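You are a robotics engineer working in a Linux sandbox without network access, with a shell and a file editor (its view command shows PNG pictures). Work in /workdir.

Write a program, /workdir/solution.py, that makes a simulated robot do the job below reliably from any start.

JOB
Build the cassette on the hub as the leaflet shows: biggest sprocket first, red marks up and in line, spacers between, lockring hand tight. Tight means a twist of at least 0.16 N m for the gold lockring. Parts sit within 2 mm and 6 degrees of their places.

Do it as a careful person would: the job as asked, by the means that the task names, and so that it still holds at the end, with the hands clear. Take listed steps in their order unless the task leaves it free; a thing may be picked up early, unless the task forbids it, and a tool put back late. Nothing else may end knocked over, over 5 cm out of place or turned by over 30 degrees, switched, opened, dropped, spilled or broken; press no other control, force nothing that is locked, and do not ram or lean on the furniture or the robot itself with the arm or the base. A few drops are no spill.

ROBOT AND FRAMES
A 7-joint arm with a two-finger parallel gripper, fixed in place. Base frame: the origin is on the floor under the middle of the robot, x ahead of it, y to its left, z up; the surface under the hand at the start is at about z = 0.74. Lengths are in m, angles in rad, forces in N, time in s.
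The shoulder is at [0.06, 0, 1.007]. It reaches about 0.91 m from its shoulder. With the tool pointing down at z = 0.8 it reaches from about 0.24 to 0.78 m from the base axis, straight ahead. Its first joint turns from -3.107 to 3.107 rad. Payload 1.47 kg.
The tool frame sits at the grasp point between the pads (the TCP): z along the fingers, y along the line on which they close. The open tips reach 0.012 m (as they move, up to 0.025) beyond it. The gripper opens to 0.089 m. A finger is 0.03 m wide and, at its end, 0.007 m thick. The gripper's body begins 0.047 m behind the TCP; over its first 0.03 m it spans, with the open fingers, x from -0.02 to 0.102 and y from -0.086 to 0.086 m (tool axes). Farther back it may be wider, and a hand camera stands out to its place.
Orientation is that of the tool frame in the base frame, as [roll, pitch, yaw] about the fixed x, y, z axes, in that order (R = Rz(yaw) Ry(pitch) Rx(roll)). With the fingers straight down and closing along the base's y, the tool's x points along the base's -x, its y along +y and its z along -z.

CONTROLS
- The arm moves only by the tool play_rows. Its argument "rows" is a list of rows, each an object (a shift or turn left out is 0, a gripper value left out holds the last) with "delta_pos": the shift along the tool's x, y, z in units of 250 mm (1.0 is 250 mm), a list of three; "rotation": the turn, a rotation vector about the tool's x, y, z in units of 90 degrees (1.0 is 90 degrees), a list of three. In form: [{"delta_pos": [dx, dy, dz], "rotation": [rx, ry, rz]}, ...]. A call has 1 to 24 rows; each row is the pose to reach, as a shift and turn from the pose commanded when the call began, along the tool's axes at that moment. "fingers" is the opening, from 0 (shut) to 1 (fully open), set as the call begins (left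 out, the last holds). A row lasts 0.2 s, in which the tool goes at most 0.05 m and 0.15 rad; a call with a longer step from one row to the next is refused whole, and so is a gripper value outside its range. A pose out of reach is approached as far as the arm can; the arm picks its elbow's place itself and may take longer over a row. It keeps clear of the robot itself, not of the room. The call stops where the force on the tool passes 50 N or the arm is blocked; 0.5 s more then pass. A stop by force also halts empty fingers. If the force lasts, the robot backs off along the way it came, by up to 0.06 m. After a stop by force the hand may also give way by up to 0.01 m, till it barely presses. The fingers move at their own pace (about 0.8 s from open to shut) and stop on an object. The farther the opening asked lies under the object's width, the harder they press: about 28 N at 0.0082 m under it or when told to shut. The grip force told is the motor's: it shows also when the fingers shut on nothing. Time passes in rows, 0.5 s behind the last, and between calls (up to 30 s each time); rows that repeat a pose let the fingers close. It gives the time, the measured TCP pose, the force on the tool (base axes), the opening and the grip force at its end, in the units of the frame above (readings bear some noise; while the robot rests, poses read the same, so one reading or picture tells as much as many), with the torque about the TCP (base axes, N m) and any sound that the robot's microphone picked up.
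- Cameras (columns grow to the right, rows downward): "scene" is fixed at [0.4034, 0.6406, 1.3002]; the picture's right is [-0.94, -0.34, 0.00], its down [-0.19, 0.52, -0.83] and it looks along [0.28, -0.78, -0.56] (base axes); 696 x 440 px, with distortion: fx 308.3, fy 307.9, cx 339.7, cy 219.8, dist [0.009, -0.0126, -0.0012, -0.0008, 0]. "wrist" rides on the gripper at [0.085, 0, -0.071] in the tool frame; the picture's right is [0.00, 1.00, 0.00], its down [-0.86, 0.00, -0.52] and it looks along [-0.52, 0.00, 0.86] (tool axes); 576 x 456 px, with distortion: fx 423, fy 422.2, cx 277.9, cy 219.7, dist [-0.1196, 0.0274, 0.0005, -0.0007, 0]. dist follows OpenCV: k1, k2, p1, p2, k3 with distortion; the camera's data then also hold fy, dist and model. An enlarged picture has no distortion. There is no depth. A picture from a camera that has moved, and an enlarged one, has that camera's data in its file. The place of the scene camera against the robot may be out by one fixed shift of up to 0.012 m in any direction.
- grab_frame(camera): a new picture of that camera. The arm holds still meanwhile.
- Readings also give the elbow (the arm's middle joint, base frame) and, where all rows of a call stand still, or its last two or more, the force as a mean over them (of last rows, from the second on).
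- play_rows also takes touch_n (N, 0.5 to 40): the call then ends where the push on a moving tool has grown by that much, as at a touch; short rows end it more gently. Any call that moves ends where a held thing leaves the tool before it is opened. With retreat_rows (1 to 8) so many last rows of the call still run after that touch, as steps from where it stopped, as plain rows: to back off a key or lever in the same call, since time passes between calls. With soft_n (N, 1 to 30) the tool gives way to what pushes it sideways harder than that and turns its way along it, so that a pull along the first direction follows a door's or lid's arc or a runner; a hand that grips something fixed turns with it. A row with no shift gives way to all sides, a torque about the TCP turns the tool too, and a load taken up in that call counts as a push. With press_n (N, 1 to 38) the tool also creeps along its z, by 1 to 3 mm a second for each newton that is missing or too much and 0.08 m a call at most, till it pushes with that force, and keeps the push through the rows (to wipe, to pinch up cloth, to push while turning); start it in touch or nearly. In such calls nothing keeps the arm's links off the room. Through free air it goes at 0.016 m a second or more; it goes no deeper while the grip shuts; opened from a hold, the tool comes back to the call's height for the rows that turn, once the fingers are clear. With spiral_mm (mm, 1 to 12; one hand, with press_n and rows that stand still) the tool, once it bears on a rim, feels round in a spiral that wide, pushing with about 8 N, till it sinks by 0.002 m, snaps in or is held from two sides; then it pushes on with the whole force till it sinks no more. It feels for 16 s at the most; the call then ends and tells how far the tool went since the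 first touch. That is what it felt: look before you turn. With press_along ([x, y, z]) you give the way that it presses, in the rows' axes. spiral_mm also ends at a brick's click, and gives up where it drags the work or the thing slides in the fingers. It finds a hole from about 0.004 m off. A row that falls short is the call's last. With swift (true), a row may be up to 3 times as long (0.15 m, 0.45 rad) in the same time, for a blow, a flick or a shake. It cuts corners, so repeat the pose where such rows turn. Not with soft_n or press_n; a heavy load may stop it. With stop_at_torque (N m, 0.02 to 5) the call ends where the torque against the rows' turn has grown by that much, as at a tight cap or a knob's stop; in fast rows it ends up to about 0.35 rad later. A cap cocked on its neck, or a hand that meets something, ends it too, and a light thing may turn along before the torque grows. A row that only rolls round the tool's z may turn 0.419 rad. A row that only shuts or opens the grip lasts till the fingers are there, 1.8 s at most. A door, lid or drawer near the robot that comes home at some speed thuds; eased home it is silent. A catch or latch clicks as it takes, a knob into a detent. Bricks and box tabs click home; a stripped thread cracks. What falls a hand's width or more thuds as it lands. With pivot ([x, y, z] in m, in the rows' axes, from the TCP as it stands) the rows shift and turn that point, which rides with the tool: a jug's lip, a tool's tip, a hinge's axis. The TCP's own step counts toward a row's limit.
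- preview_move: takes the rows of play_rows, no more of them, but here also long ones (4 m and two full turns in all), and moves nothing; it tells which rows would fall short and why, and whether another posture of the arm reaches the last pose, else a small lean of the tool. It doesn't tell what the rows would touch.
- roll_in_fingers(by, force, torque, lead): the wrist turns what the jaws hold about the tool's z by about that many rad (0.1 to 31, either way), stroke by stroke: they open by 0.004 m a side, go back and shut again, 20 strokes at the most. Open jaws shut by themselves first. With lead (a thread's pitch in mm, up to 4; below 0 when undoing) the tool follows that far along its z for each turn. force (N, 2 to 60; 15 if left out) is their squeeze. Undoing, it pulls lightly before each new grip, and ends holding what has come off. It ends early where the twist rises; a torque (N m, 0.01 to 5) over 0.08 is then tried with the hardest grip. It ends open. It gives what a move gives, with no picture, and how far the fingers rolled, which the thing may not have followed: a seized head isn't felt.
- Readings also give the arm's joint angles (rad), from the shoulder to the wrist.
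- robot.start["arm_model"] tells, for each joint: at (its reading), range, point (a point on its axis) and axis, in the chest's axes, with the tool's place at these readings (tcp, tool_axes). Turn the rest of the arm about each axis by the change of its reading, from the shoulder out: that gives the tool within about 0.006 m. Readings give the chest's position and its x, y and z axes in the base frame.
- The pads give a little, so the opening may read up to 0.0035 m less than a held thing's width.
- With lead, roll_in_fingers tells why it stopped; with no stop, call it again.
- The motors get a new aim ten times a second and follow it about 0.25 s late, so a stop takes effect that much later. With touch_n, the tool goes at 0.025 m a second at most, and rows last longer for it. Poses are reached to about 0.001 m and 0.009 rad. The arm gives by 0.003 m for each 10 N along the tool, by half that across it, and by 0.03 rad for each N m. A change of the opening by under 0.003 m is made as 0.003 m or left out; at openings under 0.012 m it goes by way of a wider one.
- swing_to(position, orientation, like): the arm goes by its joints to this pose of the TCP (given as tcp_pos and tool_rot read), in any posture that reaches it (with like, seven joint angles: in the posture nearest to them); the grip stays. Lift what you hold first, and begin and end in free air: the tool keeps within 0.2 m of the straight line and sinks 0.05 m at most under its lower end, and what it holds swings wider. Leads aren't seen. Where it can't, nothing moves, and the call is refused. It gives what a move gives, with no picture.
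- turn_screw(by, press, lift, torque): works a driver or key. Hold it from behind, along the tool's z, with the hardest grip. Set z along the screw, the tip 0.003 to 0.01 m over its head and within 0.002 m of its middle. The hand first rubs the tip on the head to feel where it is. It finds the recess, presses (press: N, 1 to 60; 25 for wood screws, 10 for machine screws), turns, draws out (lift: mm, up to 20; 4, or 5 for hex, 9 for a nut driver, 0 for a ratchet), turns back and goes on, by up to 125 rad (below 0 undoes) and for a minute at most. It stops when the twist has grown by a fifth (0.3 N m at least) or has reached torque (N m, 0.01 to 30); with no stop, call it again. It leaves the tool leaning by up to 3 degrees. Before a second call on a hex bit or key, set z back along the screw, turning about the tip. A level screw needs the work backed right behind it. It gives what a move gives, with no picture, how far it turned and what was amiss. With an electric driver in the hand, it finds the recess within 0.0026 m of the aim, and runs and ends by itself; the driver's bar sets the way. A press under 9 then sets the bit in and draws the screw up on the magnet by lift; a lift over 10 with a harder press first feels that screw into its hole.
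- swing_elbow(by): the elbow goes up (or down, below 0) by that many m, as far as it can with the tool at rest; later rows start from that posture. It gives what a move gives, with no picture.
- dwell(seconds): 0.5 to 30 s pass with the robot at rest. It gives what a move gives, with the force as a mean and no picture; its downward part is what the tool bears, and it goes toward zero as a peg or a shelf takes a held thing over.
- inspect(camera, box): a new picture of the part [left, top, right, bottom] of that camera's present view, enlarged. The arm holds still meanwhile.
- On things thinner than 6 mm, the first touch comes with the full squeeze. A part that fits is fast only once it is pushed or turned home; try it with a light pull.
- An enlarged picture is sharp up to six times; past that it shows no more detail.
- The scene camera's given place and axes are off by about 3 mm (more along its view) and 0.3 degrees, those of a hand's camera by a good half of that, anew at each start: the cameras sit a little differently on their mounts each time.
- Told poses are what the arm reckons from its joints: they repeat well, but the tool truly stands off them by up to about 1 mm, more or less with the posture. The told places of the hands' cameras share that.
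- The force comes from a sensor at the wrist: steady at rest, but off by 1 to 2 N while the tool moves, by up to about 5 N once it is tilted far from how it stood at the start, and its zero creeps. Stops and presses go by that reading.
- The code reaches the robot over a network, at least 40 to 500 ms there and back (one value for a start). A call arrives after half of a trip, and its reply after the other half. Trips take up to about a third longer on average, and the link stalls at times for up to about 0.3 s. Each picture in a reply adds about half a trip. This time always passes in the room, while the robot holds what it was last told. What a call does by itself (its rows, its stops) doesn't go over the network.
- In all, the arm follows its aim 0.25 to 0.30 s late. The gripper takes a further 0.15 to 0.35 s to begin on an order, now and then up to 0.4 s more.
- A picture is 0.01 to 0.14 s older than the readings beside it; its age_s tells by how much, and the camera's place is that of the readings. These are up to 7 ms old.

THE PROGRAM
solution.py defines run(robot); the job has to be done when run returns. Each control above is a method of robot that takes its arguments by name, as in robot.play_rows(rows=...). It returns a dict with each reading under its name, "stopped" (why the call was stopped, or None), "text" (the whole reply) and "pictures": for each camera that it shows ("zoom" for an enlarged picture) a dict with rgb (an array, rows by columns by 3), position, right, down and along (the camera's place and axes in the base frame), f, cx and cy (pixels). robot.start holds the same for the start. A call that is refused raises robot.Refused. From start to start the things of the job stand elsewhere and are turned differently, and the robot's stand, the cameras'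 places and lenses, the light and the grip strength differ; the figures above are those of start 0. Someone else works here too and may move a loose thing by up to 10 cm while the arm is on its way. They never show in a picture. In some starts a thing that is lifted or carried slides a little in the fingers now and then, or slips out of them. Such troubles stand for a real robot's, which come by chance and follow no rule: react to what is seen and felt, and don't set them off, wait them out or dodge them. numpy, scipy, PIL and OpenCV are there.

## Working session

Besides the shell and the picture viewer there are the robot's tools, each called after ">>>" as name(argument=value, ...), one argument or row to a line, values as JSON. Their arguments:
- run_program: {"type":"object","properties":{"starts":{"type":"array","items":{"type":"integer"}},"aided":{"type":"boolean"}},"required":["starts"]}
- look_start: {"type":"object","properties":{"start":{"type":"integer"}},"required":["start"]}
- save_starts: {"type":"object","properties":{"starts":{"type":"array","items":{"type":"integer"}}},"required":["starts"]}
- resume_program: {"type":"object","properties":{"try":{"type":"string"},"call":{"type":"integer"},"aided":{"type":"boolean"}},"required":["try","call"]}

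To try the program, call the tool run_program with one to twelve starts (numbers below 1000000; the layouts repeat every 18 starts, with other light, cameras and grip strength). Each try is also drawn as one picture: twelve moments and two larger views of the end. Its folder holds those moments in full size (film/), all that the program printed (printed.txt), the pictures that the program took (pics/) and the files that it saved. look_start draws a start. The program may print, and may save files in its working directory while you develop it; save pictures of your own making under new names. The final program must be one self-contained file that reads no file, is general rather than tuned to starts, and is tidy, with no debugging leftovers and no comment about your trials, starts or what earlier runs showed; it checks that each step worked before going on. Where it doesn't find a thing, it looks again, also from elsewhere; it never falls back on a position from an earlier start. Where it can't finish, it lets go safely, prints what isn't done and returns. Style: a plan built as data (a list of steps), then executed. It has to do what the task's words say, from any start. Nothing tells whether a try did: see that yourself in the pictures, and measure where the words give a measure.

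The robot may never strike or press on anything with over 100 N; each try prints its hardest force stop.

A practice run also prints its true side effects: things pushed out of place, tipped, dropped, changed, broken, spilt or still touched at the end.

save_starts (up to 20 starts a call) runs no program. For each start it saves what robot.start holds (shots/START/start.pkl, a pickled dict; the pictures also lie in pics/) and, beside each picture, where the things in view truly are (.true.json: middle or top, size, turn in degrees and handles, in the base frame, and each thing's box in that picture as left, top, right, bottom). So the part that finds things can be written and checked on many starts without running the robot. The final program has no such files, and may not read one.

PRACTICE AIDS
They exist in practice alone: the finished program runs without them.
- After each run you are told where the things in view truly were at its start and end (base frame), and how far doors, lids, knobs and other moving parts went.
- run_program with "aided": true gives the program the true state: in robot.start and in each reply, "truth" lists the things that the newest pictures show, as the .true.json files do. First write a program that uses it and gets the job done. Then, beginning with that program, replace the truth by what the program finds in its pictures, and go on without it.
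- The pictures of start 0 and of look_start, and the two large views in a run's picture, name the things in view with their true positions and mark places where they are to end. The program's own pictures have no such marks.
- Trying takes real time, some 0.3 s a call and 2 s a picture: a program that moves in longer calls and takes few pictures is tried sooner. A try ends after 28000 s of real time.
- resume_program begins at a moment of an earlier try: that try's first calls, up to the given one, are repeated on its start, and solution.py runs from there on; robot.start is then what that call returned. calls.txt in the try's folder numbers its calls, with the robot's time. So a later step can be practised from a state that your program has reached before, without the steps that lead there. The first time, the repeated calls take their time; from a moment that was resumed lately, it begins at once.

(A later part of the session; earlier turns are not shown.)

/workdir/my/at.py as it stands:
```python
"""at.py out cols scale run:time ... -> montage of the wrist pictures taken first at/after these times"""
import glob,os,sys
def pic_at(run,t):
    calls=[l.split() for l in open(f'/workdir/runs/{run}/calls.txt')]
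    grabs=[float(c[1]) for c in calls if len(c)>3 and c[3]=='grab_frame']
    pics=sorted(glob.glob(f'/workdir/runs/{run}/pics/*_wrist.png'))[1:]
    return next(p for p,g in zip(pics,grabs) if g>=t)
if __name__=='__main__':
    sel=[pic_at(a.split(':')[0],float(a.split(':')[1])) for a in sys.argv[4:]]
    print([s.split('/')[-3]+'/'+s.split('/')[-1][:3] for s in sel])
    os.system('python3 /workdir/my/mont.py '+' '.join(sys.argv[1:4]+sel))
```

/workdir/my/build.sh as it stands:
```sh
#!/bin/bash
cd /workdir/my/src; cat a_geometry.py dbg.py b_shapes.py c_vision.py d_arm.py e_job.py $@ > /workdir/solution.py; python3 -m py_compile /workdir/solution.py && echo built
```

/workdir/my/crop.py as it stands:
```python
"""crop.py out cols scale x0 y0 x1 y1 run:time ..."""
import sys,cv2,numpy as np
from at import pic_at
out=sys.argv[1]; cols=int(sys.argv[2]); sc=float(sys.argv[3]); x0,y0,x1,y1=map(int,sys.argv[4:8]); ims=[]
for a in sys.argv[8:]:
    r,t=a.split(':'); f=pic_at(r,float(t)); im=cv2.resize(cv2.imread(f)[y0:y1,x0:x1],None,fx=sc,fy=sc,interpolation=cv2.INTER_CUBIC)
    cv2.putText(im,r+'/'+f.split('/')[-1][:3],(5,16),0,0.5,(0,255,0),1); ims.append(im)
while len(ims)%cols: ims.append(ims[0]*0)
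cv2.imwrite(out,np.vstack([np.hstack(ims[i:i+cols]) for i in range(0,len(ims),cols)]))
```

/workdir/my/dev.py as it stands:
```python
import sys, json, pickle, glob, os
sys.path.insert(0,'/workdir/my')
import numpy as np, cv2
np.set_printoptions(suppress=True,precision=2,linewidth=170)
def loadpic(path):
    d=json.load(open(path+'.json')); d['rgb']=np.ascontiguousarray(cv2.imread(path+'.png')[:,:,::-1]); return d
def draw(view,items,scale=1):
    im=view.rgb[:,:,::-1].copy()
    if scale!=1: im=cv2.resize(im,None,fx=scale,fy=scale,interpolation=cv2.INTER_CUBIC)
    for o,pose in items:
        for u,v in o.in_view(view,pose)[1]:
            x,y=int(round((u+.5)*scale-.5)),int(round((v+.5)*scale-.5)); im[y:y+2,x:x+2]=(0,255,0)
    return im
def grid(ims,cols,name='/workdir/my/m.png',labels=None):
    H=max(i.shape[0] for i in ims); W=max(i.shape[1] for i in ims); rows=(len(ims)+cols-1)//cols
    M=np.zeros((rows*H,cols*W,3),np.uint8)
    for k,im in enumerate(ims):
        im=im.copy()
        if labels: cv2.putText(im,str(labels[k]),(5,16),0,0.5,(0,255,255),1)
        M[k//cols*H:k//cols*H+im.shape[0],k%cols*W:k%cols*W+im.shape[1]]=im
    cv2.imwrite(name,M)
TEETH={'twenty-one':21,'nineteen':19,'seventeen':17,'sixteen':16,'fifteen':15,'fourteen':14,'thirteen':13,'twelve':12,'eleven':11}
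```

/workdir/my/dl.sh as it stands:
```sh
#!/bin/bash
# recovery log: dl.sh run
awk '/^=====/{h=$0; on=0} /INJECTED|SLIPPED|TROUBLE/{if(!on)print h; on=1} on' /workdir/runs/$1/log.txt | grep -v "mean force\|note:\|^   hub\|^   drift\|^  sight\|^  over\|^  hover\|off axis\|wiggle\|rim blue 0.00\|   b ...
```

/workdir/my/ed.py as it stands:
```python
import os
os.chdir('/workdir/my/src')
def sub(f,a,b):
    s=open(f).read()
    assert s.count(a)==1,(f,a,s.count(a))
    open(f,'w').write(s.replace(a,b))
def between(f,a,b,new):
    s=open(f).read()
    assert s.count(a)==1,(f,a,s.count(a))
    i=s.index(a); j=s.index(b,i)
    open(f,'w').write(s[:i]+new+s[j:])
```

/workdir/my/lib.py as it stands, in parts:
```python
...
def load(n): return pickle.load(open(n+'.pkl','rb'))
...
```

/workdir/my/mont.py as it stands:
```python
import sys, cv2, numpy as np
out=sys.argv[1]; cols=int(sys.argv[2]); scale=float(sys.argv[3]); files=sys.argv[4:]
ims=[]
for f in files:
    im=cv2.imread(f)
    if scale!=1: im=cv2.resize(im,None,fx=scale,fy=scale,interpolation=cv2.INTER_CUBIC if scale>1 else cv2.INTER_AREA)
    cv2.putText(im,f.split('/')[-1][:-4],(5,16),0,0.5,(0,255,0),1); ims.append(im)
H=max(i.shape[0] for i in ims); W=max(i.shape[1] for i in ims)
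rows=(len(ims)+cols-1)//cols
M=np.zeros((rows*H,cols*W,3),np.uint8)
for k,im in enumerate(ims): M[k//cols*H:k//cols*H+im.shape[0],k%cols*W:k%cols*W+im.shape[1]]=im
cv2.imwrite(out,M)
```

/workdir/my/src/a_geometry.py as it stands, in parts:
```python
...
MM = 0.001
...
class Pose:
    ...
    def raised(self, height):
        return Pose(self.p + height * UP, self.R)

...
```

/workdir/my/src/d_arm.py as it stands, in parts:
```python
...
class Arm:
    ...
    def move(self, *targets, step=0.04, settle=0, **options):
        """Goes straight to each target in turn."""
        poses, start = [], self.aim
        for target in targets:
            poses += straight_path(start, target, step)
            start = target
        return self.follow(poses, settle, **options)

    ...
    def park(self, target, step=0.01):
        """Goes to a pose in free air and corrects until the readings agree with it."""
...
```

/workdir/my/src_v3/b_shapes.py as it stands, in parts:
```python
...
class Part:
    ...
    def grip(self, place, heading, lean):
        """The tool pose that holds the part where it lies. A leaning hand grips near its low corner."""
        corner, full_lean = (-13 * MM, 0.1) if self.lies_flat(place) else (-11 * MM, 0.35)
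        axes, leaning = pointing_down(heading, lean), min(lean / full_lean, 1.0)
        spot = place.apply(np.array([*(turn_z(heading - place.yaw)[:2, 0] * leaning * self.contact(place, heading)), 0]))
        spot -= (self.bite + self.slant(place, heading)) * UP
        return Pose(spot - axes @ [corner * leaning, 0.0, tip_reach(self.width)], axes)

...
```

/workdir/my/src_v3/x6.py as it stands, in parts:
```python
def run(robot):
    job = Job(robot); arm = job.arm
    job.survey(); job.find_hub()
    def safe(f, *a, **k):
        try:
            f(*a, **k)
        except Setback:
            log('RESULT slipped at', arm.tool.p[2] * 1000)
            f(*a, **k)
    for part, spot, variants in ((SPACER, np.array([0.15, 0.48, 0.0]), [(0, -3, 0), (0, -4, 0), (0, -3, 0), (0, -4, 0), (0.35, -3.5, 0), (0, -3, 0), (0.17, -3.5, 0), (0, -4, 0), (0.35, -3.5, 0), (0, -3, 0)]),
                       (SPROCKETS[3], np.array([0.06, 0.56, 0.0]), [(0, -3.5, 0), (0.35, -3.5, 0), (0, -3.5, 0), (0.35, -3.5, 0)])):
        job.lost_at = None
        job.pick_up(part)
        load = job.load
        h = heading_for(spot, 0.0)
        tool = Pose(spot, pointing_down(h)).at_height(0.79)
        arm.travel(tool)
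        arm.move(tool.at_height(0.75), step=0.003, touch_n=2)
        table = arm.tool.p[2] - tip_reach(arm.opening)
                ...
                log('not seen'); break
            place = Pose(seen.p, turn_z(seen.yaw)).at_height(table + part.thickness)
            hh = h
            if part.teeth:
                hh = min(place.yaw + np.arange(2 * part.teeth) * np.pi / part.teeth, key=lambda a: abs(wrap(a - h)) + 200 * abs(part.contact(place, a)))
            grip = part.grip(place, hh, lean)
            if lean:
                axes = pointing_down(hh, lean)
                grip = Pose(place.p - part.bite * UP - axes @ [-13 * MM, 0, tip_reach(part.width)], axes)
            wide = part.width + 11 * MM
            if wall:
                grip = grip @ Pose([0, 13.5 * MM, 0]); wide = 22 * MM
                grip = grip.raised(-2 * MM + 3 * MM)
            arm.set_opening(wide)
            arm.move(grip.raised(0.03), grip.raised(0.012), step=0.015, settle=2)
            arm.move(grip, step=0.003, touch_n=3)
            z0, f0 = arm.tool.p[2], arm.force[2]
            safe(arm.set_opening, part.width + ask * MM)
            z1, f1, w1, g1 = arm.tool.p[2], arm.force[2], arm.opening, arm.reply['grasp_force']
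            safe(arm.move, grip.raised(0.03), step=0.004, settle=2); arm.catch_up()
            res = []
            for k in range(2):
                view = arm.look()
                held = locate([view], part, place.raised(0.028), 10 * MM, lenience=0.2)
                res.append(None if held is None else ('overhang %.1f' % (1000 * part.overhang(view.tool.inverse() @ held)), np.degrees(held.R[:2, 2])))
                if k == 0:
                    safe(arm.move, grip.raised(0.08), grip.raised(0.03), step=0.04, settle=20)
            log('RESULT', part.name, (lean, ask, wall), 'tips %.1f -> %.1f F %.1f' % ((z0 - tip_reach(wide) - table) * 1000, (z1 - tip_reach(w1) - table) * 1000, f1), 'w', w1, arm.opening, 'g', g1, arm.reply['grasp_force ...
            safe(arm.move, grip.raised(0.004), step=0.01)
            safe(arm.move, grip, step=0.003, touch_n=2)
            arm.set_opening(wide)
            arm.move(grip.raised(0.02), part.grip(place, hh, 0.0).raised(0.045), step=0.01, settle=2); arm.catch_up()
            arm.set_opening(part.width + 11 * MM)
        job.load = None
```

>>> run_program(
  starts=[100,101,102,103,105,106,107,111],
)

```text
start 100: the program ran to its end; ended at 992 s after 426 calls; force stops 0; side effects: none; picture: runs/038_start100/film.png
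truly, at the start (base frame, m): twenty-one tooth sprocket middle [0.272, 0.349, 0.777], turned -62.0 degrees; blue spacer middle [0.468, 0.096, 0.771], turned -42.0 degrees; nineteen tooth sprocket middle [0.35, 0.265, 0.777], turned -59.0 degrees; blue spacer middle [0.516, 0.053, 0.771], turned -42.0 degrees; seventeen tooth sprocket middle [0.421, 0.192, 0.777], turned -23.0 degrees; blue spacer middle [0.563, 0.011, 0.771], turned -42.0 degrees; sixteen tooth sprocket middle [0.35, 0.429, 0.777], turned -74.0 degrees; blue spacer middle [0.511, 0.144, 0.771], turned -42.0 degrees; fifteen tooth sprocket middle [0.414, 0.352, 0.777], turned -38.0 degrees; blue spacer middle [0.559, 0.101, 0.771], turned -42.0 degrees; fourteen tooth sprocket middle [0.481, 0.275, 0.777], turned -29.0 degrees; blue spacer middle [0.606, 0.058, 0.771], turned -42.0 degrees; thirteen tooth sprocket middle [0.422, 0.49, 0.777], turned -67.0 degrees; blue spacer middle [0.554, 0.191, 0.771], turned -42.0 degrees; twelve tooth sprocket middle [0.484, 0.417, 0.777], turned -76.0 degrees; blue spacer middle [0.602, 0.148, 0.771], turned -42.0 degrees
truly, at the end (base frame, m): twenty-one tooth sprocket middle [0.666, 0.256, 0.825], turned -45.0 degrees; blue spacer middle [0.666, 0.256, 0.852], turned -70.0 degrees; nineteen tooth sprocket middle [0.666, 0.256, 0.829], turned -45.0 degrees; seventeen tooth sprocket middle [0.666, 0.256, 0.833], turned -43.0 degrees; blue spacer middle [0.666, 0.256, 0.856], turned 19.0 degrees; sixteen tooth sprocket middle [0.666, 0.256, 0.837], turned -45.0 degrees; fifteen tooth sprocket middle [0.666, 0.256, 0.842], turned -46.0 degrees; fourteen tooth sprocket middle [0.666, 0.256, 0.846], turned -45.0 degrees; thirteen tooth sprocket middle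 [0.666, 0.256, 0.85], turned -45.0 degrees; twelve tooth sprocket middle [0.666, 0.256, 0.854], turned -45.0 degrees; eleven tooth sprocket middle [0.666, 0.257, 0.858], turned -45.0 degrees; gold lockring middle [0.666, 0.257, 0.862], turned 58.0 degrees; spacer board middle [0.558, 0.101, 0.757], turned -42.0 degrees; leaflet middle [0.706, 0.435, 0.873], turned -42.0 degrees; sprocket board middle [0.415, 0.344, 0.76], turned -45.0 degrees; white parts box lid flap middle [0.699, 0.053, 0.741], turned to 0.0 degrees (shut 90.0, open 0.0)
truly, parts that move: white parts box lid flap turns from 90 (shut) to 0 (open) degrees: 0 at the start, 0 to 0 on the way, 0 at the end
The cassette is built and its lockring is tight.

start 101: the program ran to its end; ended at 859 s after 494 calls; force stops 0; side effects: none; picture: runs/038_start101/film.png
truly, at the start (base frame, m): twenty-one tooth sprocket middle [0.364, 0.379, 0.777], turned -64.0 degrees; blue spacer middle [0.574, 0.151, 0.771], turned -43.0 degrees; nineteen tooth sprocket middle [0.438, 0.293, 0.777], turned -62.0 degrees; blue spacer middle [0.621, 0.108, 0.771], turned -43.0 degrees; seventeen tooth sprocket middle [0.505, 0.216, 0.777], turned -26.0 degrees; blue spacer middle [0.668, 0.064, 0.771], turned -43.0 degrees; sixteen tooth sprocket middle [0.445, 0.457, 0.777], turned -76.0 degrees; blue spacer middle [0.618, 0.198, 0.771], turned -43.0 degrees; fifteen tooth sprocket middle [0.505, 0.376, 0.777], turned -40.0 degrees; blue spacer middle [0.665, 0.155, 0.771], turned -43.0 degrees; fourteen tooth sprocket middle [0.57, 0.297, 0.777], turned -32.0 degrees; blue spacer middle [0.711, 0.111, 0.771], turned -43.0 degrees; thirteen tooth sprocket middle [0.52, 0.514,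 0.777], turned -69.0 degrees; blue spacer middle [0.661, 0.245, 0.771], turned -43.0 degrees; twelve tooth sprocket middle [0.579, 0.438, 0.777], turned -79.0 degrees; blue spacer middle [0.708, 0.202, 0.771], turned -43.0 degrees
truly, at the end (base frame, m): twenty-one tooth sprocket middle [0.772, 0.292, 0.825], turned -45.0 degrees; nineteen tooth sprocket middle [0.772, 0.291, 0.829], turned -46.0 degrees; seventeen tooth sprocket middle [0.772, 0.291, 0.833], turned -45.0 degrees; sixteen tooth sprocket middle [0.772, 0.291, 0.837], turned -44.0 degrees; fifteen tooth sprocket middle [0.772, 0.291, 0.842], turned -45.0 degrees; fourteen tooth sprocket middle [0.772, 0.291, 0.846], turned -44.0 degrees; thirteen tooth sprocket middle [0.772, 0.292, 0.85], turned -45.0 degrees; twelve tooth sprocket middle [0.772, 0.291, 0.854], turned -45.0 degrees; eleven tooth sprocket middle [0.772, 0.291, 0.858], turned -45.0 degrees; gold lockring middle [0.773, 0.291, 0.862], turned -49.0 degrees; spacer board middle [0.664, 0.155, 0.757], turned -43.0 degrees; sprocket board middle [0.506, 0.369, 0.76], turned -47.0 degrees; white parts box lid flap middle [0.805, 0.089, 0.741], turned to 0.0 degrees (shut 90.0, open 0.0); white parts box left lid wing middle [0.79, -0.043, 0.741], turned to 0.0 degrees (shut 90.0, open 0.0); white parts box lid middle [0.865, 0.029, 0.741], turned to -0.0 degrees (shut 90.0, open 0.0); leaflet middle [0.8, 0.537, 0.873], turned -40.0 degrees
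truly, parts that move: white parts box lid flap turns from 90 (shut) to 0 (open) degrees: 0 at the start, 0 to 0 on the way, 0 at the end; white parts box left lid wing turns from 90 (shut) to 0 (open) degrees: 0 at the start, 0 to 0 on the way, 0 at the end; white parts box lid turns from 90 (shut) to 0 (open) degrees: -0 at the start, -0 to -0 on the way, -0 at the end
The cassette is built and its lockring is tight.

start 102: the program ran to its end; ended at 834 s after 409 calls; force stops 0; side effects: none; picture: runs/038_start102/film.png
truly, at the start (base frame, m): twenty-one tooth sprocket middle [0.272, 0.349, 0.777], turned -62.0 degrees; blue spacer middle [0.475, 0.107, 0.771], turned -46.0 degrees; nineteen tooth sprocket middle [0.35, 0.265, 0.777], turned -59.0 degrees; blue spacer middle [0.52, 0.061, 0.771], turned -46.0 degrees; seventeen tooth sprocket middle [0.421, 0.192, 0.777], turned -23.0 degrees; blue spacer middle [0.564, 0.015, 0.771], turned -46.0 degrees; sixteen tooth sprocket middle [0.35, 0.429, 0.777], turned -74.0 degrees; blue spacer middle [0.521, 0.151, 0.771], turned -46.0 degrees; fifteen tooth sprocket middle [0.414, 0.352, 0.777], turned -38.0 degrees; blue spacer middle [0.566, 0.106, 0.771], turned -46.0 degrees; fourteen tooth sprocket middle [0.481, 0.275, 0.777], turned -29.0 degrees; blue spacer middle [0.61, 0.06, 0.771], turned -46.0 degrees; thirteen tooth sprocket middle [0.422, 0.49, 0.777], turned -67.0 degrees; blue spacer middle [0.567, 0.196, 0.771], turned -46.0 degrees; twelve tooth sprocket middle [0.484, 0.417, 0.777], turned -76.0 degrees; blue spacer middle [0.611, 0.15, 0.771], turned -46.0 degrees
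truly, at the end (base frame, m): twenty-one tooth sprocket middle [0.666, 0.256, 0.825], turned -45.0 degrees; nineteen tooth sprocket middle [0.666, 0.256, 0.829], turned -44.0 degrees; blue spacer middle [0.666, 0.256, 0.852], turned -70.0 degrees; seventeen tooth sprocket middle [0.666, 0.256, 0.833], turned -45.0 degrees; blue spacer middle [0.666, 0.255, 0.856], turned -67.0 degrees; sixteen tooth sprocket middle [0.666, 0.256, 0.837], turned -45.0 degrees; fifteen tooth sprocket middle [0.666, 0.256, 0.842], turned -45.0 degrees; fourteen tooth sprocket middle [0.666, 0.256, 0.846], turned -45.0 degrees; thirteen tooth sprocket middle [0.666, 0.256, 0.85], turned -45.0 degrees; twelve tooth sprocket middle [0.667, 0.256, 0.854], turned -45.0 degrees; eleven tooth sprocket middle [0.666, 0.257, 0.858], turned -45.0 degrees; gold lockring middle [0.666, 0.257, 0.862], turned 55.0 degrees; spacer board middle [0.565, 0.106, 0.757], turned -46.0 degrees; sprocket board middle [0.415, 0.344, 0.76], turned -45.0 degrees; white parts box lid flap middle [0.699, 0.053, 0.741], turned to 0.0 degrees (shut 90.0, open 0.0); white parts box lid middle [0.759, -0.007, 0.741], turned to -0.0 degrees (shut 90.0, open 0.0)
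truly, parts that move: white parts box lid flap turns from 90 (shut) to 0 (open) degrees: 0 at the start, 0 to 0 on the way, 0 at the end; white parts box lid turns from 90 (shut) to 0 (open) degrees: -0 at the start, -0 to -0 on the way, -0 at the end
The cassette is built and its lockring is tight.

start 103: the program ran to its end; ended at 914 s after 436 calls; force stops 0; side effects: none; picture: runs/038_start103/film.png
truly, at the start (base frame, m): twenty-one tooth sprocket middle [0.263, 0.416, 0.777], turned -60.0 degrees; blue spacer middle [0.488, 0.19, 0.771], turned -43.0 degrees; nineteen tooth sprocket middle [0.342, 0.334, 0.777], turned -58.0 degrees; blue spacer middle [0.534, 0.146, 0.771], turned -43.0 degrees; seventeen tooth sprocket middle [0.414, 0.262, 0.777], turned -22.0 degrees; blue spacer middle [0.581, 0.102, 0.771], turned -43.0 degrees; sixteen tooth sprocket middle [0.339, 0.498, 0.777], turned -72.0 degrees; blue spacer middle [0.532, 0.237, 0.771], turned -43.0 degrees; fifteen tooth sprocket middle [0.404, 0.422, 0.777], turned -37.0 degrees; blue spacer middle [0.578, 0.193, 0.771], turned -43.0 degrees; fourteen tooth sprocket middle [0.473, 0.347, 0.777], turned -28.0 degrees; blue spacer middle [0.625, 0.149, 0.771], turned -43.0 degrees; thirteen tooth sprocket middle [0.41, 0.561, 0.777], turned -66.0 degrees; blue spacer middle [0.576, 0.283, 0.771], turned -43.0 degrees; twelve tooth sprocket middle [0.473, 0.488, 0.777], turned -75.0 degrees; blue spacer middle [0.622, 0.239, 0.771], turned -43.0 degrees
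truly, at the end (base frame, m): twenty-one tooth sprocket middle [0.666, 0.327, 0.825], turned -45.0 degrees; nineteen tooth sprocket middle [0.666, 0.327, 0.829], turned -45.0 degrees; blue spacer middle [0.666, 0.326, 0.852], turned -60.0 degrees; seventeen tooth sprocket middle [0.666, 0.327, 0.833], turned -45.0 degrees; blue spacer middle [0.666, 0.326, 0.856], turned -60.0 degrees; sixteen tooth sprocket middle [0.666, 0.327, 0.837], turned -45.0 degrees; fifteen tooth sprocket middle [0.666, 0.327, 0.842], turned -45.0 degrees; fourteen tooth sprocket middle [0.666, 0.327, 0.846], turned -44.0 degrees; thirteen tooth sprocket middle [0.666, 0.327, 0.85], turned -45.0 degrees; twelve tooth sprocket middle [0.667, 0.327, 0.854], turned -45.0 degrees; eleven tooth sprocket middle [0.666, 0.327, 0.858], turned -45.0 degrees; gold lockring middle [0.667, 0.327, 0.862], turned 33.0 degrees; spacer board middle [0.578, 0.193, 0.757], turned -43.0 degrees; sprocket board middle [0.406, 0.415, 0.76], turned -44.0 degrees; white parts box lid flap middle [0.699, 0.124, 0.741], turned to 0.0 degrees (shut 90.0, open 0.0); leaflet middle [0.705, 0.575, 0.873], turned -54.0 degrees
truly, parts that move: white parts box lid flap turns from 90 (shut) to 0 (open) degrees: 0 at the start, 0 to 0 on the way, 0 at the end
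Trying to put on the lockring: the lockring isn't seated on the hub
The cassette is built and its lockring is tight.

start 105: the program ran to its end; ended at 825 s after 437 calls; force stops 0; side effects: none; picture: runs/038_start105/film.png
truly, at the start (base frame, m): twenty-one tooth sprocket middle [0.322, 0.392, 0.777], turned -64.0 degrees; blue spacer middle [0.527, 0.134, 0.771], turned -37.0 degrees; nineteen tooth sprocket middle [0.396, 0.306, 0.777], turned -61.0 degrees; blue spacer middle [0.578, 0.095, 0.771], turned -37.0 degrees; seventeen tooth sprocket middle [0.464, 0.23, 0.777], turned -25.0 degrees; blue spacer middle [0.629, 0.057, 0.771], turned -37.0 degrees; sixteen tooth sprocket middle [0.403, 0.47, 0.777], turned -76.0 degrees; blue spacer middle [0.565, 0.185, 0.771], turned -37.0 degrees; fifteen tooth sprocket middle [0.463, 0.39, 0.777], turned -40.0 degrees; blue spacer middle [0.616, 0.147, 0.771], turned -37.0 degrees; fourteen tooth sprocket middle [0.528, 0.31, 0.777], turned -31.0 degrees; blue spacer middle [0.668, 0.109, 0.771], turned -37.0 degrees; thirteen tooth sprocket middle [0.477, 0.528, 0.777], turned -69.0 degrees; blue spacer middle [0.603, 0.236, 0.771], turned -37.0 degrees; twelve tooth sprocket middle [0.537, 0.452, 0.777], turned -78.0 degrees; blue spacer middle [0.654, 0.198, 0.771], turned -37.0 degrees
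truly, at the end (base frame, m): twenty-one tooth sprocket middle [0.702, 0.292, 0.825], turned -44.0 degrees; blue spacer middle [0.702, 0.291, 0.852], turned -69.0 degrees; nineteen tooth sprocket middle [0.702, 0.292, 0.829], turned -45.0 degrees; seventeen tooth sprocket middle [0.701, 0.292, 0.833], turned -45.0 degrees; blue spacer middle [0.702, 0.292, 0.856], turned 20.0 degrees; sixteen tooth sprocket middle [0.702, 0.292, 0.837], turned -46.0 degrees; fifteen tooth sprocket middle [0.702, 0.292, 0.842], turned -45.0 degrees; fourteen tooth sprocket middle [0.701, 0.292, 0.846], turned -45.0 degrees; thirteen tooth sprocket middle [0.702, 0.292, 0.85], turned -44.0 degrees; twelve tooth sprocket middle [0.702, 0.292, 0.854], turned -45.0 degrees; eleven tooth sprocket middle [0.702, 0.292, 0.858], turned -45.0 degrees; gold lockring middle [0.702, 0.291, 0.862], turned -29.0 degrees; spacer board middle [0.616, 0.147, 0.757], turned -37.0 degrees; sprocket board middle [0.464, 0.382, 0.76], turned -47.0 degrees; white parts box lid flap middle [0.735, 0.089, 0.741], turned to 0.0 degrees (shut 90.0, open 0.0); leaflet middle [0.789, 0.505, 0.873], turned -56.0 degrees
truly, parts that move: white parts box lid flap turns from 90 (shut) to 0 (open) degrees: 0 at the start, 0 to 0 on the way, 0 at the end
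The cassette is built and its lockring is tight.

start 106: the program ran to its end; ended at 916 s after 442 calls; force stops 0; side effects: none; picture: runs/038_start106/film.png
truly, at the start (base frame, m): twenty-one tooth sprocket middle [0.272, 0.349, 0.777], turned -62.0 degrees; blue spacer middle [0.494, 0.113, 0.771], turned -43.0 degrees; nineteen tooth sprocket middle [0.35, 0.265, 0.777], turned -59.0 degrees; blue spacer middle [0.541, 0.069, 0.771], turned -43.0 degrees; seventeen tooth sprocket middle [0.421, 0.192, 0.777], turned -23.0 degrees; blue spacer middle [0.588, 0.026, 0.771], turned -43.0 degrees; sixteen tooth sprocket middle [0.35, 0.429, 0.777], turned -74.0 degrees; blue spacer middle [0.537, 0.16, 0.771], turned -43.0 degrees; fifteen tooth sprocket middle [0.414, 0.352, 0.777], turned -38.0 degrees; blue spacer middle [0.584, 0.116, 0.771], turned -43.0 degrees; fourteen tooth sprocket middle [0.481, 0.275, 0.777], turned -29.0 degrees; blue spacer middle [0.631, 0.073, 0.771], turned -43.0 degrees; thirteen tooth sprocket middle [0.422, 0.49, 0.777], turned -67.0 degrees; blue spacer middle [0.581, 0.207, 0.771], turned -43.0 degrees; twelve tooth sprocket middle [0.484, 0.417, 0.777], turned -76.0 degrees; blue spacer middle [0.628, 0.163, 0.771], turned -43.0 degrees
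truly, at the end (base frame, m): twenty-one tooth sprocket middle [0.666, 0.256, 0.825], turned -45.0 degrees; nineteen tooth sprocket middle [0.666, 0.256, 0.829], turned -45.0 degrees; seventeen tooth sprocket middle [0.666, 0.256, 0.833], turned -46.0 degrees; blue spacer middle [0.667, 0.255, 0.856], turned -70.0 degrees; sixteen tooth sprocket middle [0.666, 0.256, 0.837], turned -46.0 degrees; fifteen tooth sprocket middle [0.666, 0.256, 0.842], turned -46.0 degrees; fourteen tooth sprocket middle [0.666, 0.256, 0.846], turned -45.0 degrees; thirteen tooth sprocket middle [0.666, 0.256, 0.85], turned -45.0 degrees; twelve tooth sprocket middle [0.666, 0.256, 0.854], turned -45.0 degrees; eleven tooth sprocket middle [0.666, 0.256, 0.858], turned -45.0 degrees; gold lockring middle [0.665, 0.256, 0.862], turned 160.0 degrees; spacer board middle [0.584, 0.117, 0.757], turned -43.0 degrees; sprocket board middle [0.415, 0.344, 0.76], turned -45.0 degrees; white parts box lid flap middle [0.699, 0.053, 0.741], turned to 0.0 degrees (shut 90.0, open 0.0); white parts box lid middle [0.759, -0.007, 0.741], turned to -0.0 degrees (shut 90.0, open 0.0); white parts box right lid wing middle [0.831, 0.069, 0.741], turned to 0.0 degrees (shut 90.0, open 0.0)
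truly, parts that move: white parts box lid flap turns from 90 (shut) to 0 (open) degrees: 0 at the start, 0 to 0 on the way, 0 at the end; white parts box lid turns from 90 (shut) to 0 (open) degrees: -0 at the start, -0 to -0 on the way, -0 at the end; white parts box right lid wing turns from 90 (shut) to 0 (open) degrees: 0 at the start, 0 to 0 on the way, 0 at the end
Trying to put on spacer 1: the spacer has to be gripped afresh
The cassette is built and its lockring is tight.

start 107: the program ran to its end; ended at 907 s after 305 calls; force stops 0; side effects: none; picture: runs/038_start107/film.png
truly, at the start (base frame, m): twenty-one tooth sprocket middle [0.272, 0.419, 0.777], turned -62.0 degrees; blue spacer middle [0.477, 0.173, 0.771], turned -45.0 degrees; nineteen tooth sprocket middle [0.35, 0.336, 0.777], turned -59.0 degrees; blue spacer middle [0.522, 0.128, 0.771], turned -45.0 degrees; seventeen tooth sprocket middle [0.421, 0.263, 0.777], turned -23.0 degrees; blue spacer middle [0.568, 0.083, 0.771], turned -45.0 degrees; sixteen tooth sprocket middle [0.35, 0.5, 0.777], turned -74.0 degrees; blue spacer middle [0.522, 0.219, 0.771], turned -45.0 degrees; fifteen tooth sprocket middle [0.414, 0.422, 0.777], turned -38.0 degrees; blue spacer middle [0.567, 0.173, 0.771], turned -45.0 degrees; fourteen tooth sprocket middle [0.481, 0.346, 0.777], turned -29.0 degrees; blue spacer middle [0.613, 0.128, 0.771], turned -45.0 degrees; thirteen tooth sprocket middle [0.422, 0.561, 0.777], turned -67.0 degrees; blue spacer middle [0.567, 0.264, 0.771], turned -45.0 degrees; twelve tooth sprocket middle [0.484, 0.487, 0.777], turned -76.0 degrees; blue spacer middle [0.612, 0.219, 0.771], turned -45.0 degrees
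truly, at the end (base frame, m): twenty-one tooth sprocket middle [0.666, 0.327, 0.825], turned -45.0 degrees; nineteen tooth sprocket middle [0.666, 0.327, 0.829], turned -44.0 degrees; blue spacer middle [0.522, 0.128, 0.771], turned -45.0 degrees; blue spacer middle [0.568, 0.083, 0.771], turned -45.0 degrees; thirteen tooth sprocket middle [0.625, 0.364, 0.749], turned 128.0 degrees; twelve tooth sprocket middle [0.484, 0.487, 0.777], turned -76.0 degrees; eleven tooth sprocket middle [0.545, 0.415, 0.777], turned -61.0 degrees; sprocket board middle [0.415, 0.415, 0.76], turned -45.0 degrees; orange filler cap middle [0.351, 0.62, 0.746], turned -45.0 degrees; round magnet middle [0.309, 0.656, 0.751], turned -45.0 degrees; yellow sponge middle [0.274, 0.698, 0.767], turned -31.0 degrees; clear cleaner lid middle [0.376, 0.709, 0.758], turned -42.0 degrees; spacer board middle [0.567, 0.174, 0.757], turned -45.0 degrees; leaflet middle [0.737, 0.601, 0.873], turned -28.0 degrees
Trying to put on the 13-tooth sprocket: it slipped out of the fingers
Trying to put on the 13-tooth sprocket: the 13-tooth sprocket wasn't found
Trying to put on the 13-tooth sprocket: the 13-tooth sprocket wasn't found
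Not done: put on the 13-tooth sprocket; put on spacer 7; put on the 12-tooth sprocket; put on spacer 8; put on the 11-tooth sprocket; put on the lockring; screw the lockring tight; take the hand away

start 111: the program ran to its end; ended at 822 s after 469 calls; force stops 0; side effects: none; picture: runs/038_start111/film.png
truly, at the start (base frame, m): twenty-one tooth sprocket middle [0.366, 0.298, 0.777], turned -61.0 degrees; blue spacer middle [0.595, 0.083, 0.771], turned -44.0 degrees; nineteen tooth sprocket middle [0.444, 0.215, 0.777], turned -59.0 degrees; blue spacer middle [0.642, 0.039, 0.771], turned -44.0 degrees; seventeen tooth sprocket middle [0.515, 0.142, 0.777], turned -23.0 degrees; blue spacer middle [0.688, -0.006, 0.771], turned -44.0 degrees; sixteen tooth sprocket middle [0.444, 0.379, 0.777], turned -73.0 degrees; blue spacer middle [0.64, 0.129, 0.771], turned -44.0 degrees; fifteen tooth sprocket middle [0.508, 0.302, 0.777], turned -38.0 degrees; blue spacer middle [0.686, 0.085, 0.771], turned -44.0 degrees; fourteen tooth sprocket middle [0.576, 0.226, 0.777], turned -29.0 degrees; blue spacer middle [0.732, 0.041, 0.771], turned -44.0 degrees; thirteen tooth sprocket middle [0.515, 0.44, 0.777], turned -66.0 degrees; blue spacer middle [0.684, 0.175, 0.771], turned -44.0 degrees; twelve tooth sprocket middle [0.578, 0.367, 0.777], turned -76.0 degrees; blue spacer middle [0.73, 0.131, 0.771], turned -44.0 degrees
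truly, at the end (base frame, m): twenty-one tooth sprocket middle [0.772, 0.221, 0.825], turned -45.0 degrees; nineteen tooth sprocket middle [0.772, 0.221, 0.829], turned -45.0 degrees; seventeen tooth sprocket middle [0.772, 0.221, 0.833], turned -46.0 degrees; sixteen tooth sprocket middle [0.772, 0.221, 0.837], turned -45.0 degrees; fifteen tooth sprocket middle [0.772, 0.221, 0.842], turned -45.0 degrees; fourteen tooth sprocket middle [0.772, 0.221, 0.846], turned -45.0 degrees; thirteen tooth sprocket middle [0.772, 0.221, 0.85], turned -45.0 degrees; twelve tooth sprocket middle [0.772, 0.221, 0.854], turned -45.0 degrees; eleven tooth sprocket middle [0.772, 0.22, 0.858], turned -45.0 degrees; gold lockring middle [0.772, 0.22, 0.862], turned -97.0 degrees; spacer board middle [0.685, 0.085, 0.757], turned -44.0 degrees; sprocket board middle [0.509, 0.294, 0.76], turned -45.0 degrees; white parts box lid flap middle [0.805, 0.018, 0.741], turned to 0.0 degrees (shut 90.0, open 0.0); leaflet middle [0.873, 0.414, 0.873], turned -44.0 degrees; white parts box left lid wing middle [0.79, -0.113, 0.741], turned to 0.0 degrees (shut 90.0, open 0.0); white parts box lid middle [0.865, -0.042, 0.741], turned to -0.0 degrees (shut 90.0, open 0.0)
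truly, parts that move: white parts box lid flap turns from 90 (shut) to 0 (open) degrees: 0 at the start, 0 to 0 on the way, 0 at the end; white parts box left lid wing turns from 90 (shut) to 0 (open) degrees: 0 at the start, 0 to 0 on the way, 0 at the end; white parts box lid turns from 90 (shut) to 0 (open) degrees: -0 at the start, -0 to -0 on the way, -0 at the end
The cassette is built and its lockring is tight.
```

```bash
cd /workdir/my; grep -B7 -m1 "SLIPPED" /workdir/runs/038_start107/log.txt | cut -c1-150; ./dl.sh 038_start107 120 | grep -v "share 0.[0-3]" | head -12; echo; ./sm.sh 038_start103 | tail -3 | cut -c1-420; ./sm.sh 038_start106 | sed -n '5p' | cut -c1-300; grep -m3 "awkward" /workdir/runs/038_start106/log.txt; grep -h "held [0-9]" /workdir/runs/038*/log.txt | awk '$2>0.1' | tr '\n' ' '; for d in /workdir/runs/038*; do stat -c %y $d/log.txt | cut -c12-19; done | tr '\n' ' '
```

```text
  down 0.5 t 466.4 p [422.2 560.2 796.1] err [-0.08 -0.45  0.46 -0.07  1.59 -0.59] F [0.0, 0.0, -0.1] T [0.01, 0.01, 0.01] w 0.0657 g 0.0 q [ 0.52 -0.
   note: ['mean force: [0.06, 0.01, 0.24]']
  grip t 467.9 p [422.2 560.3 796.4] err [-0.08 -0.35  0.76 -0.07  1.59  0.41] F [0.1, -0.2, 0.4] T [0.04, 0.0, 0.01] w 0.0548 g 28.0 q [ 0.52 -0.39]
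   note: ['mean force: [0.12, 0.13, -0.21]']
  weight 0.30 of 0.34
  awkward? strain 0.0 lean -0 roll 0 overhang 3.7
   note: ['heard: thud', 'stopped in row 14: the held thing left the tool; the commanded pose is now the measured one']
  SLIPPED t 473.4 p [654.3 314.  912. ] err [0. 0. 0. 0. 0. 0.] F [-0.2, 0.1, 0.4] T [0.0, -0.02, 0.01] w 0.0429 g 0.1 q [ 0.54 -1.28]
===== put on the 13T
 SLIPPED t 473.4 p [654.3 314. 912. ] F [-0.2, 0.1, 0.4] w 0.0429 g 0.1
TROUBLE it slipped out of the fingers
 looking at [666.25 326.63 859.73] 487.2
 locate 13T [666.21 326.85 858.98] yaw -138.8 tilt [ 0. -0.17] share 0.44 True level 0.85
 locate 13T [624.95 363.95 746.99] yaw -169.9 tilt [-3.73 10.34] share 0.52 False level 0.85
 locate 13T [625.47 363.75 746.23] yaw 135.4 tilt [0.07 0.27] share 0.45 False level 0.00
 locate 13T [624.64 364.14 749.43] yaw 24.7 tilt [-11.13 10.49] share 0.63 False level 0.85
 looking at [544.86 415.56 776.5 ] 520.4
 locate 13T [623.84 364.96 756.18] yaw -3.1 tilt [-0.19 -0.05] share 0.50 False level 0.00
 locate 13T [485.93 486.58 777.22] yaw -169.6 tilt [0.43 0.14] share 0.45 True level 0.00
 locate 13T [623.75 364.93 756.73] yaw -3.1 tilt [ 0.07 -0.11] share 0.46 False level 0.00

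lockring: w99/-92 L0 wt0.20 HUB0.54 g14.5 > 15.3 HUB0.26 TILT3 lies [-0.28 0.27 16.12] !the lockring isn't seated on the hub! w8/-2 L10 wt0.60 HUB0.56 g14.5 > 13.8 HUB0.26 lies [-0.35 0.02 13.81]
screw the:stroke 0.0 2.299999999 14.0 13.2 12.3 11.6 10.5 9.8 9.0 8.2 7.4 NA (37.87:0.41) held0.41
take the :
spacer 1: TILT9 w-26/1 L27 wt-0.10 TILT7 !the spacer has to be gripped afresh! w-26/3 L27 wt0.50 d-0.0,0.1 g-27.5 > -28.5 HUB0.56 blue1.
  awkward? strain 0.0 lean -0 roll 0 overhang 4.3
  awkward? strain 0.0 lean 36 roll 3 overhang 9.6
  awkward? strain 0.0 lean 27 roll 0 overhang 6.4
  held 0.29   held 0.40   held 0.39   held 0.41   held 0.28   held 0.29   held 0.22   held 0.29 14:53:45 14:50:21 14:47:22 14:54:09 14:50:53 14:50:26 16:03:54 14:46:59 
```

```bash
cd /workdir/my; cat ld.py | head -30; python3 - <<'E'
import pickle
s=pickle.load(open('/workdir/shots/10/start.pkl','rb'))
m=s['arm_model']
print([ (j['range']) for j in m['joints']] if 'joints' in m else m)
E
python3 at.py m.png 3 0.8 038_start107:485 038_start107:486.5 037_start16:206; grep -m1 mount /workdir/runs/038_start107/log.txt
```

```text
from dev import *
os.chdir('/tmp')
for f in ('a_geometry','dbg','b_shapes','c_vision','d_arm','e_job'):
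    exec(open(f'/workdir/my/src/{f}.py').read())
os.chdir('/workdir')
def log(*a): print(*a)
def truth(s):
    T={}
    for f in glob.glob(f'/workdir/shots/{s}/pics/*.true.json'):
        for t in json.load(open(f))['things']: T[(t['name'],tuple(t['centre']))]=t
    return list(T.values())
{'at': [1.49557, 0.03997, 0.00419, 1.50954, -0.00035, 1.59244, -1.64218], 'range': [[-3.05433, 3.05433], [-2.02458, 2.05949], [-3.05433, 3.05433], [-0.05236, 3.15905], [-3.05433, 3.05433], [-1.65806, 3.10669], [-3.05433, 3.05433]], 'point': [[0.06, 0.0, 0.0], [0.06, 0.0, 0.0], [0.0609, 0.0117, 0.2928], [0.0646, 0.064, 0.2907], [0.0888, 0.4039, 0.3755], [0.0888, 0.4039, 0.3755], [0.0942, 0.4797, 0.2784]], 'axis': [[0.0, 0.0, 1.0], [-0.9972, 0.0752, 0.0], [0.003, 0.0398, 0.9992], [-0.9975, 0.071, 0.0002], [0.071, 0.9972, 0.0213], [-0.9975, 0.071, -0.0001], [0.0001, -0.0003, -1.0]], 'slides': [False, False, False, False, False, False, False], 'tcp': [0.0942, 0.4796, 0.1286], 'tool_axes': [[-1.0, -0.0002, -0.0001], [-0.0002, 1.0, -0.0003], [0.0001, -0.0003, -1.0]]}
['038_start107/290', '038_start107/292', '037_start16/099']
mount [-0.85 -1.21  1.73  3.17  0.49 -0.58] 0.8251801133155823
```

View /workdir/my/m.png

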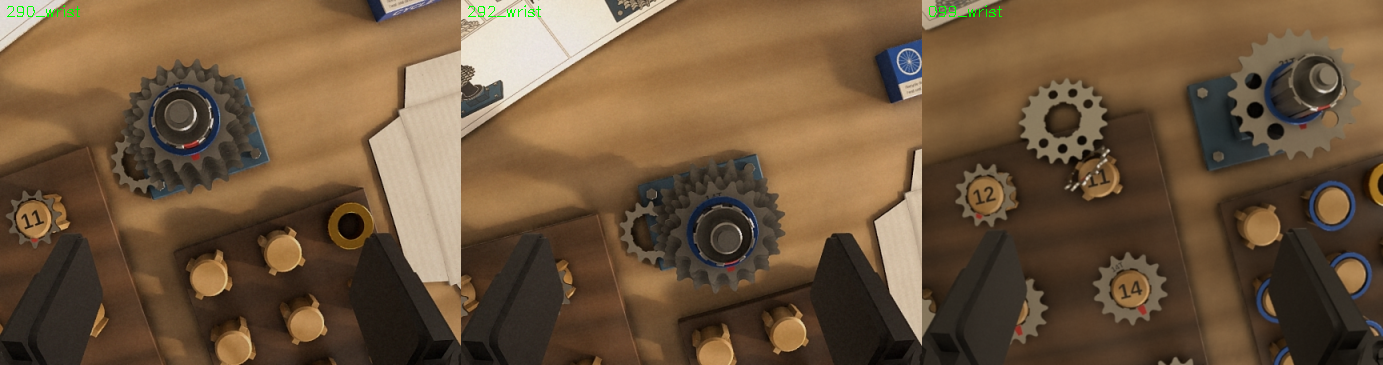

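```bash
cd /workdir/my; python3 - <<'E'
from ed import *
sub('x6.py',"[(0, -3, 0), (0, -4, 0), (0, -3, 0), (0, -4, 0), (0.35, -3.5, 0), (0, -3, 0), (0.17, -3.5, 0), (0, -4, 0), (0.35, -3.5, 0), (0, -3, 0)]","[(0.47, -4, 13), (0.66, -4, 13), (0.85, -4, 13), (0.47, -4, 14.2), (0.66, -4, 14.2), (0.85, -4, 14.5), (0.47, -4, 11.8), (0.66, -4, 11.5), (0.85, -4, 16)]")
sub('x6.py',"[(0, -3.5, 0), (0.35, -3.5, 0), (0, -3.5, 0), (0.35, -3.5, 0)]","[(0.47, -4, 13), (0.66, -4, 13), (0.85, -4, 13), (0.66, -4, 14.2), (0.85, -4, 14.5)]")
sub('x6.py',"[-13 * MM, 0,","[-wall * MM, 0,")
sub('x6.py',"            if wall:\n","            if False:\n")
sub('x6.py',"            arm.move(grip.raised(0.03), grip.raised(0.012), step=0.015, settle=2)\n","            arm.move(grip.raised(0.03), grip.raised(0.012), step=0.015, settle=2); arm.park(grip.raised(0.012))\n")
sub('x6.py',"step=0.04, settle=20)","step=0.04, settle=2)")
E
./build.sh x6.py
```

```text
built
```

>>> run_program(
  starts=[10],
)

```text
start 10: the program ran to its end; ended at 469 s after 250 calls; force stops 0; side effects: none; picture: runs/039_start10/film.png
truly, at the start (base frame, m): twenty-one tooth sprocket middle [0.272, 0.349, 0.777], turned -62.0 degrees; blue spacer middle [0.468, 0.096, 0.771], turned -42.0 degrees; nineteen tooth sprocket middle [0.35, 0.265, 0.777], turned -59.0 degrees; blue spacer middle [0.516, 0.053, 0.771], turned -42.0 degrees; seventeen tooth sprocket middle [0.421, 0.192, 0.777], turned -23.0 degrees; blue spacer middle [0.563, 0.011, 0.771], turned -42.0 degrees; sixteen tooth sprocket middle [0.35, 0.429, 0.777], turned -74.0 degrees; blue spacer middle [0.511, 0.144, 0.771], turned -42.0 degrees; fifteen tooth sprocket middle [0.414, 0.352, 0.777], turned -38.0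 degrees; blue spacer middle [0.559, 0.101, 0.771], turned -42.0 degrees; fourteen tooth sprocket middle [0.481, 0.275, 0.777], turned -29.0 degrees; blue spacer middle [0.606, 0.058, 0.771], turned -42.0 degrees; thirteen tooth sprocket middle [0.422, 0.49, 0.777], turned -67.0 degrees; blue spacer middle [0.554, 0.191, 0.771], turned -42.0 degrees; twelve tooth sprocket middle [0.484, 0.417, 0.777], turned -76.0 degrees; blue spacer middle [0.602, 0.148, 0.771], turned -42.0 degrees
truly, at the end (base frame, m): twenty-one tooth sprocket middle [0.272, 0.349, 0.777], turned -62.0 degrees; blue spacer middle [0.468, 0.096, 0.771], turned -42.0 degrees; nineteen tooth sprocket middle [0.35, 0.265, 0.777], turned -59.0 degrees; blue spacer middle [0.516, 0.053, 0.771], turned -42.0 degrees; seventeen tooth sprocket middle [0.421, 0.192, 0.777], turned -23.0 degrees; blue spacer middle [0.563, 0.011, 0.771], turned -42.0 degrees; sixteen tooth sprocket middle [0.06, 0.559, 0.741], turned -68.0 degrees; blue spacer middle [0.511, 0.144, 0.771], turned -42.0 degrees; fifteen tooth sprocket middle [0.414, 0.352, 0.777], turned -38.0 degrees; blue spacer middle [0.559, 0.101, 0.771], turned -42.0 degrees; fourteen tooth sprocket middle [0.481, 0.275, 0.777], turned -29.0 degrees; blue spacer middle [0.606, 0.058, 0.771], turned -42.0 degrees; thirteen tooth sprocket middle [0.422, 0.49, 0.777], turned -67.0 degrees; blue spacer middle [0.554, 0.191, 0.771], turned -42.0 degrees; twelve tooth sprocket middle [0.484, 0.417, 0.777], turned -76.0 degrees; blue spacer middle [0.146, 0.477, 0.741], turned -100.0 degrees
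```

```bash
cd /workdir/runs; grep "RESULT\|table\|not seen" $(ls -d 039*)/log.txt | sed 's/array//g' | cut -c1-150
```

```text
RESULT spacer (0.47, -4, 13) tips 3.8 -> 4.1 F 2.7 w 0.0408 0.0408 g 17.5 17.3 [('overhang 1.5', ([0.27, 0.72])), ('overhang 1.5', ([0.36, 0.79]))]
RESULT spacer (0.66, -4, 13) tips 4.3 -> 4.1 F 2.3 w 0.0408 0.0408 g 17.2 18.1 [('overhang 1.6', ([0.64, 0.46])), ('overhang 1.6', ([0.68, 0.44]))]
RESULT spacer (0.85, -4, 13) tips 3.3 -> 3.1 F 2.5 w 0.0412 0.0412 g 16.9 17.1 [('overhang 2.4', ([-0.23,  0.15])), ('overhang 2.3', ([-0.2 ,  0.03]))
RESULT spacer (0.47, -4, 14.2) tips 4.1 -> 4.3 F 3.6 w 0.0404 0.0404 g 17.3 17.4 [('overhang 1.5', ([0.39, 0.92])), ('overhang 1.4', ([0.58, 0.99]))]
RESULT spacer (0.66, -4, 14.2) tips 4.3 -> 4.1 F 2.9 w 0.0408 0.0408 g 17.1 17.3 [('overhang 1.3', ([0.56, 0.3 ])), ('overhang 1.5', ([0.61, 0.37]))]
RESULT spacer (0.85, -4, 14.5) tips 3.6 -> 3.1 F 2.5 w 0.0412 0.0408 g 17.9 17.9 [('overhang 2.2', ([0.04, 0.26])), ('overhang 2.4', ([-0.  ,  0.36]))
RESULT spacer (0.47, -4, 11.8) tips 4.3 -> 4.1 F 2.5 w 0.0412 0.0412 g 17.5 18.1 [('overhang 1.5', ([0.7 , 0.92])), ('overhang 1.5', ([0.59, 0.9 ]))]
RESULT spacer (0.66, -4, 11.5) tips 4.3 -> 4.1 F 2.9 w 0.0412 0.0412 g 17.6 18.1 [('overhang 1.6', ([0.52, 0.34])), ('overhang 1.6', ([0.51, 0.36]))]
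RESULT spacer (0.85, -4, 16) tips 3.4 -> 2.9 F 5.1 w 0.0404 0.0404 g 18.0 18.2 [('overhang 2.7', ([-0.11,  0.19])), ('overhang 2.5', ([0.02, 0.2 ]))]
RESULT 16-tooth sprocket (0.47, -4, 13) tips 4.7 -> 4.6 F 5.4 w 0.0668 0.0668 g 17.7 17.7 [('overhang 1.5', ([ 0.1 , -0.36])), ('overhang 1.4', ([ 0.0
RESULT 16-tooth sprocket (0.66, -4, 13) tips 5.4 -> 5.0 F 5.4 w 0.0668 0.0668 g 16.8 16.8 [('overhang 1.2', ([-0.01, -0.35])), ('overhang 1.2', ([ 0.1
RESULT 16-tooth sprocket (0.85, -4, 13) tips 5.4 -> 4.2 F 3.0 w 0.0668 0.0668 g 17.5 18.4 [('overhang 1.3', ([ 0.04, -0.53])), ('overhang 1.2', ([ 0.0
RESULT 16-tooth sprocket (0.66, -4, 14.2) tips 5.6 -> 5.0 F 5.6 w 0.0668 0.0668 g 17.9 18.3 [('overhang 1.3', ([ 0.07, -0.38])), ('overhang 1.3', ([ 0
RESULT 16-tooth sprocket (0.85, -4, 14.5) tips 5.3 -> 4.4 F 5.7 w 0.0668 0.0668 g 18.2 17.6 [('overhang 1.5', ([ 0.25, -0.49])), ('overhang 1.4', ([ 0
```

```bash
cd /workdir/my; ./dl.sh 038_start107 120 | grep "share 0.[6-9]\|looking" | head -14; python3 crop.py m.png 3 1.0 0 0 576 456 038_start107:518 038_start107:520
```

```text
 looking at [666.25 326.63 859.73] 487.2
 locate 13T [624.64 364.14 749.43] yaw 24.7 tilt [-11.13 10.49] share 0.63 False level 0.85
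 looking at [544.86 415.56 776.5 ] 520.4
 locate 13T [624.86 364.29 748.63] yaw -2.0 tilt [-13.28 12.99] share 0.84 False level 0.51
 locate 13T [624.92 364.22 748.49] yaw -2.0 tilt [-13.1 10.97] share 0.82 False level 0.34
 looking at [521.5 218.56 771. ] 554.7
 looking at [567.29 82.12 771. ] 591.0
 looking at [349.75 334.9 776.5 ] 625.4
 looking at [421.86 560.56 776.5 ] 659.6
 looking at [666.25 326.63 859.73] 701.0
 looking at [544.86 415.56 776.5 ] 734.7
 locate 13T [624.84 364.38 749.08] yaw 106.4 tilt [-10.22 11.17] share 0.76 False level 0.17
 locate 13T [624.84 364.38 749.04] yaw 106.4 tilt [-10.21 11.1 ] share 0.76 False level 0.17
 looking at [521.5 218.56 771. ] 768.9
```

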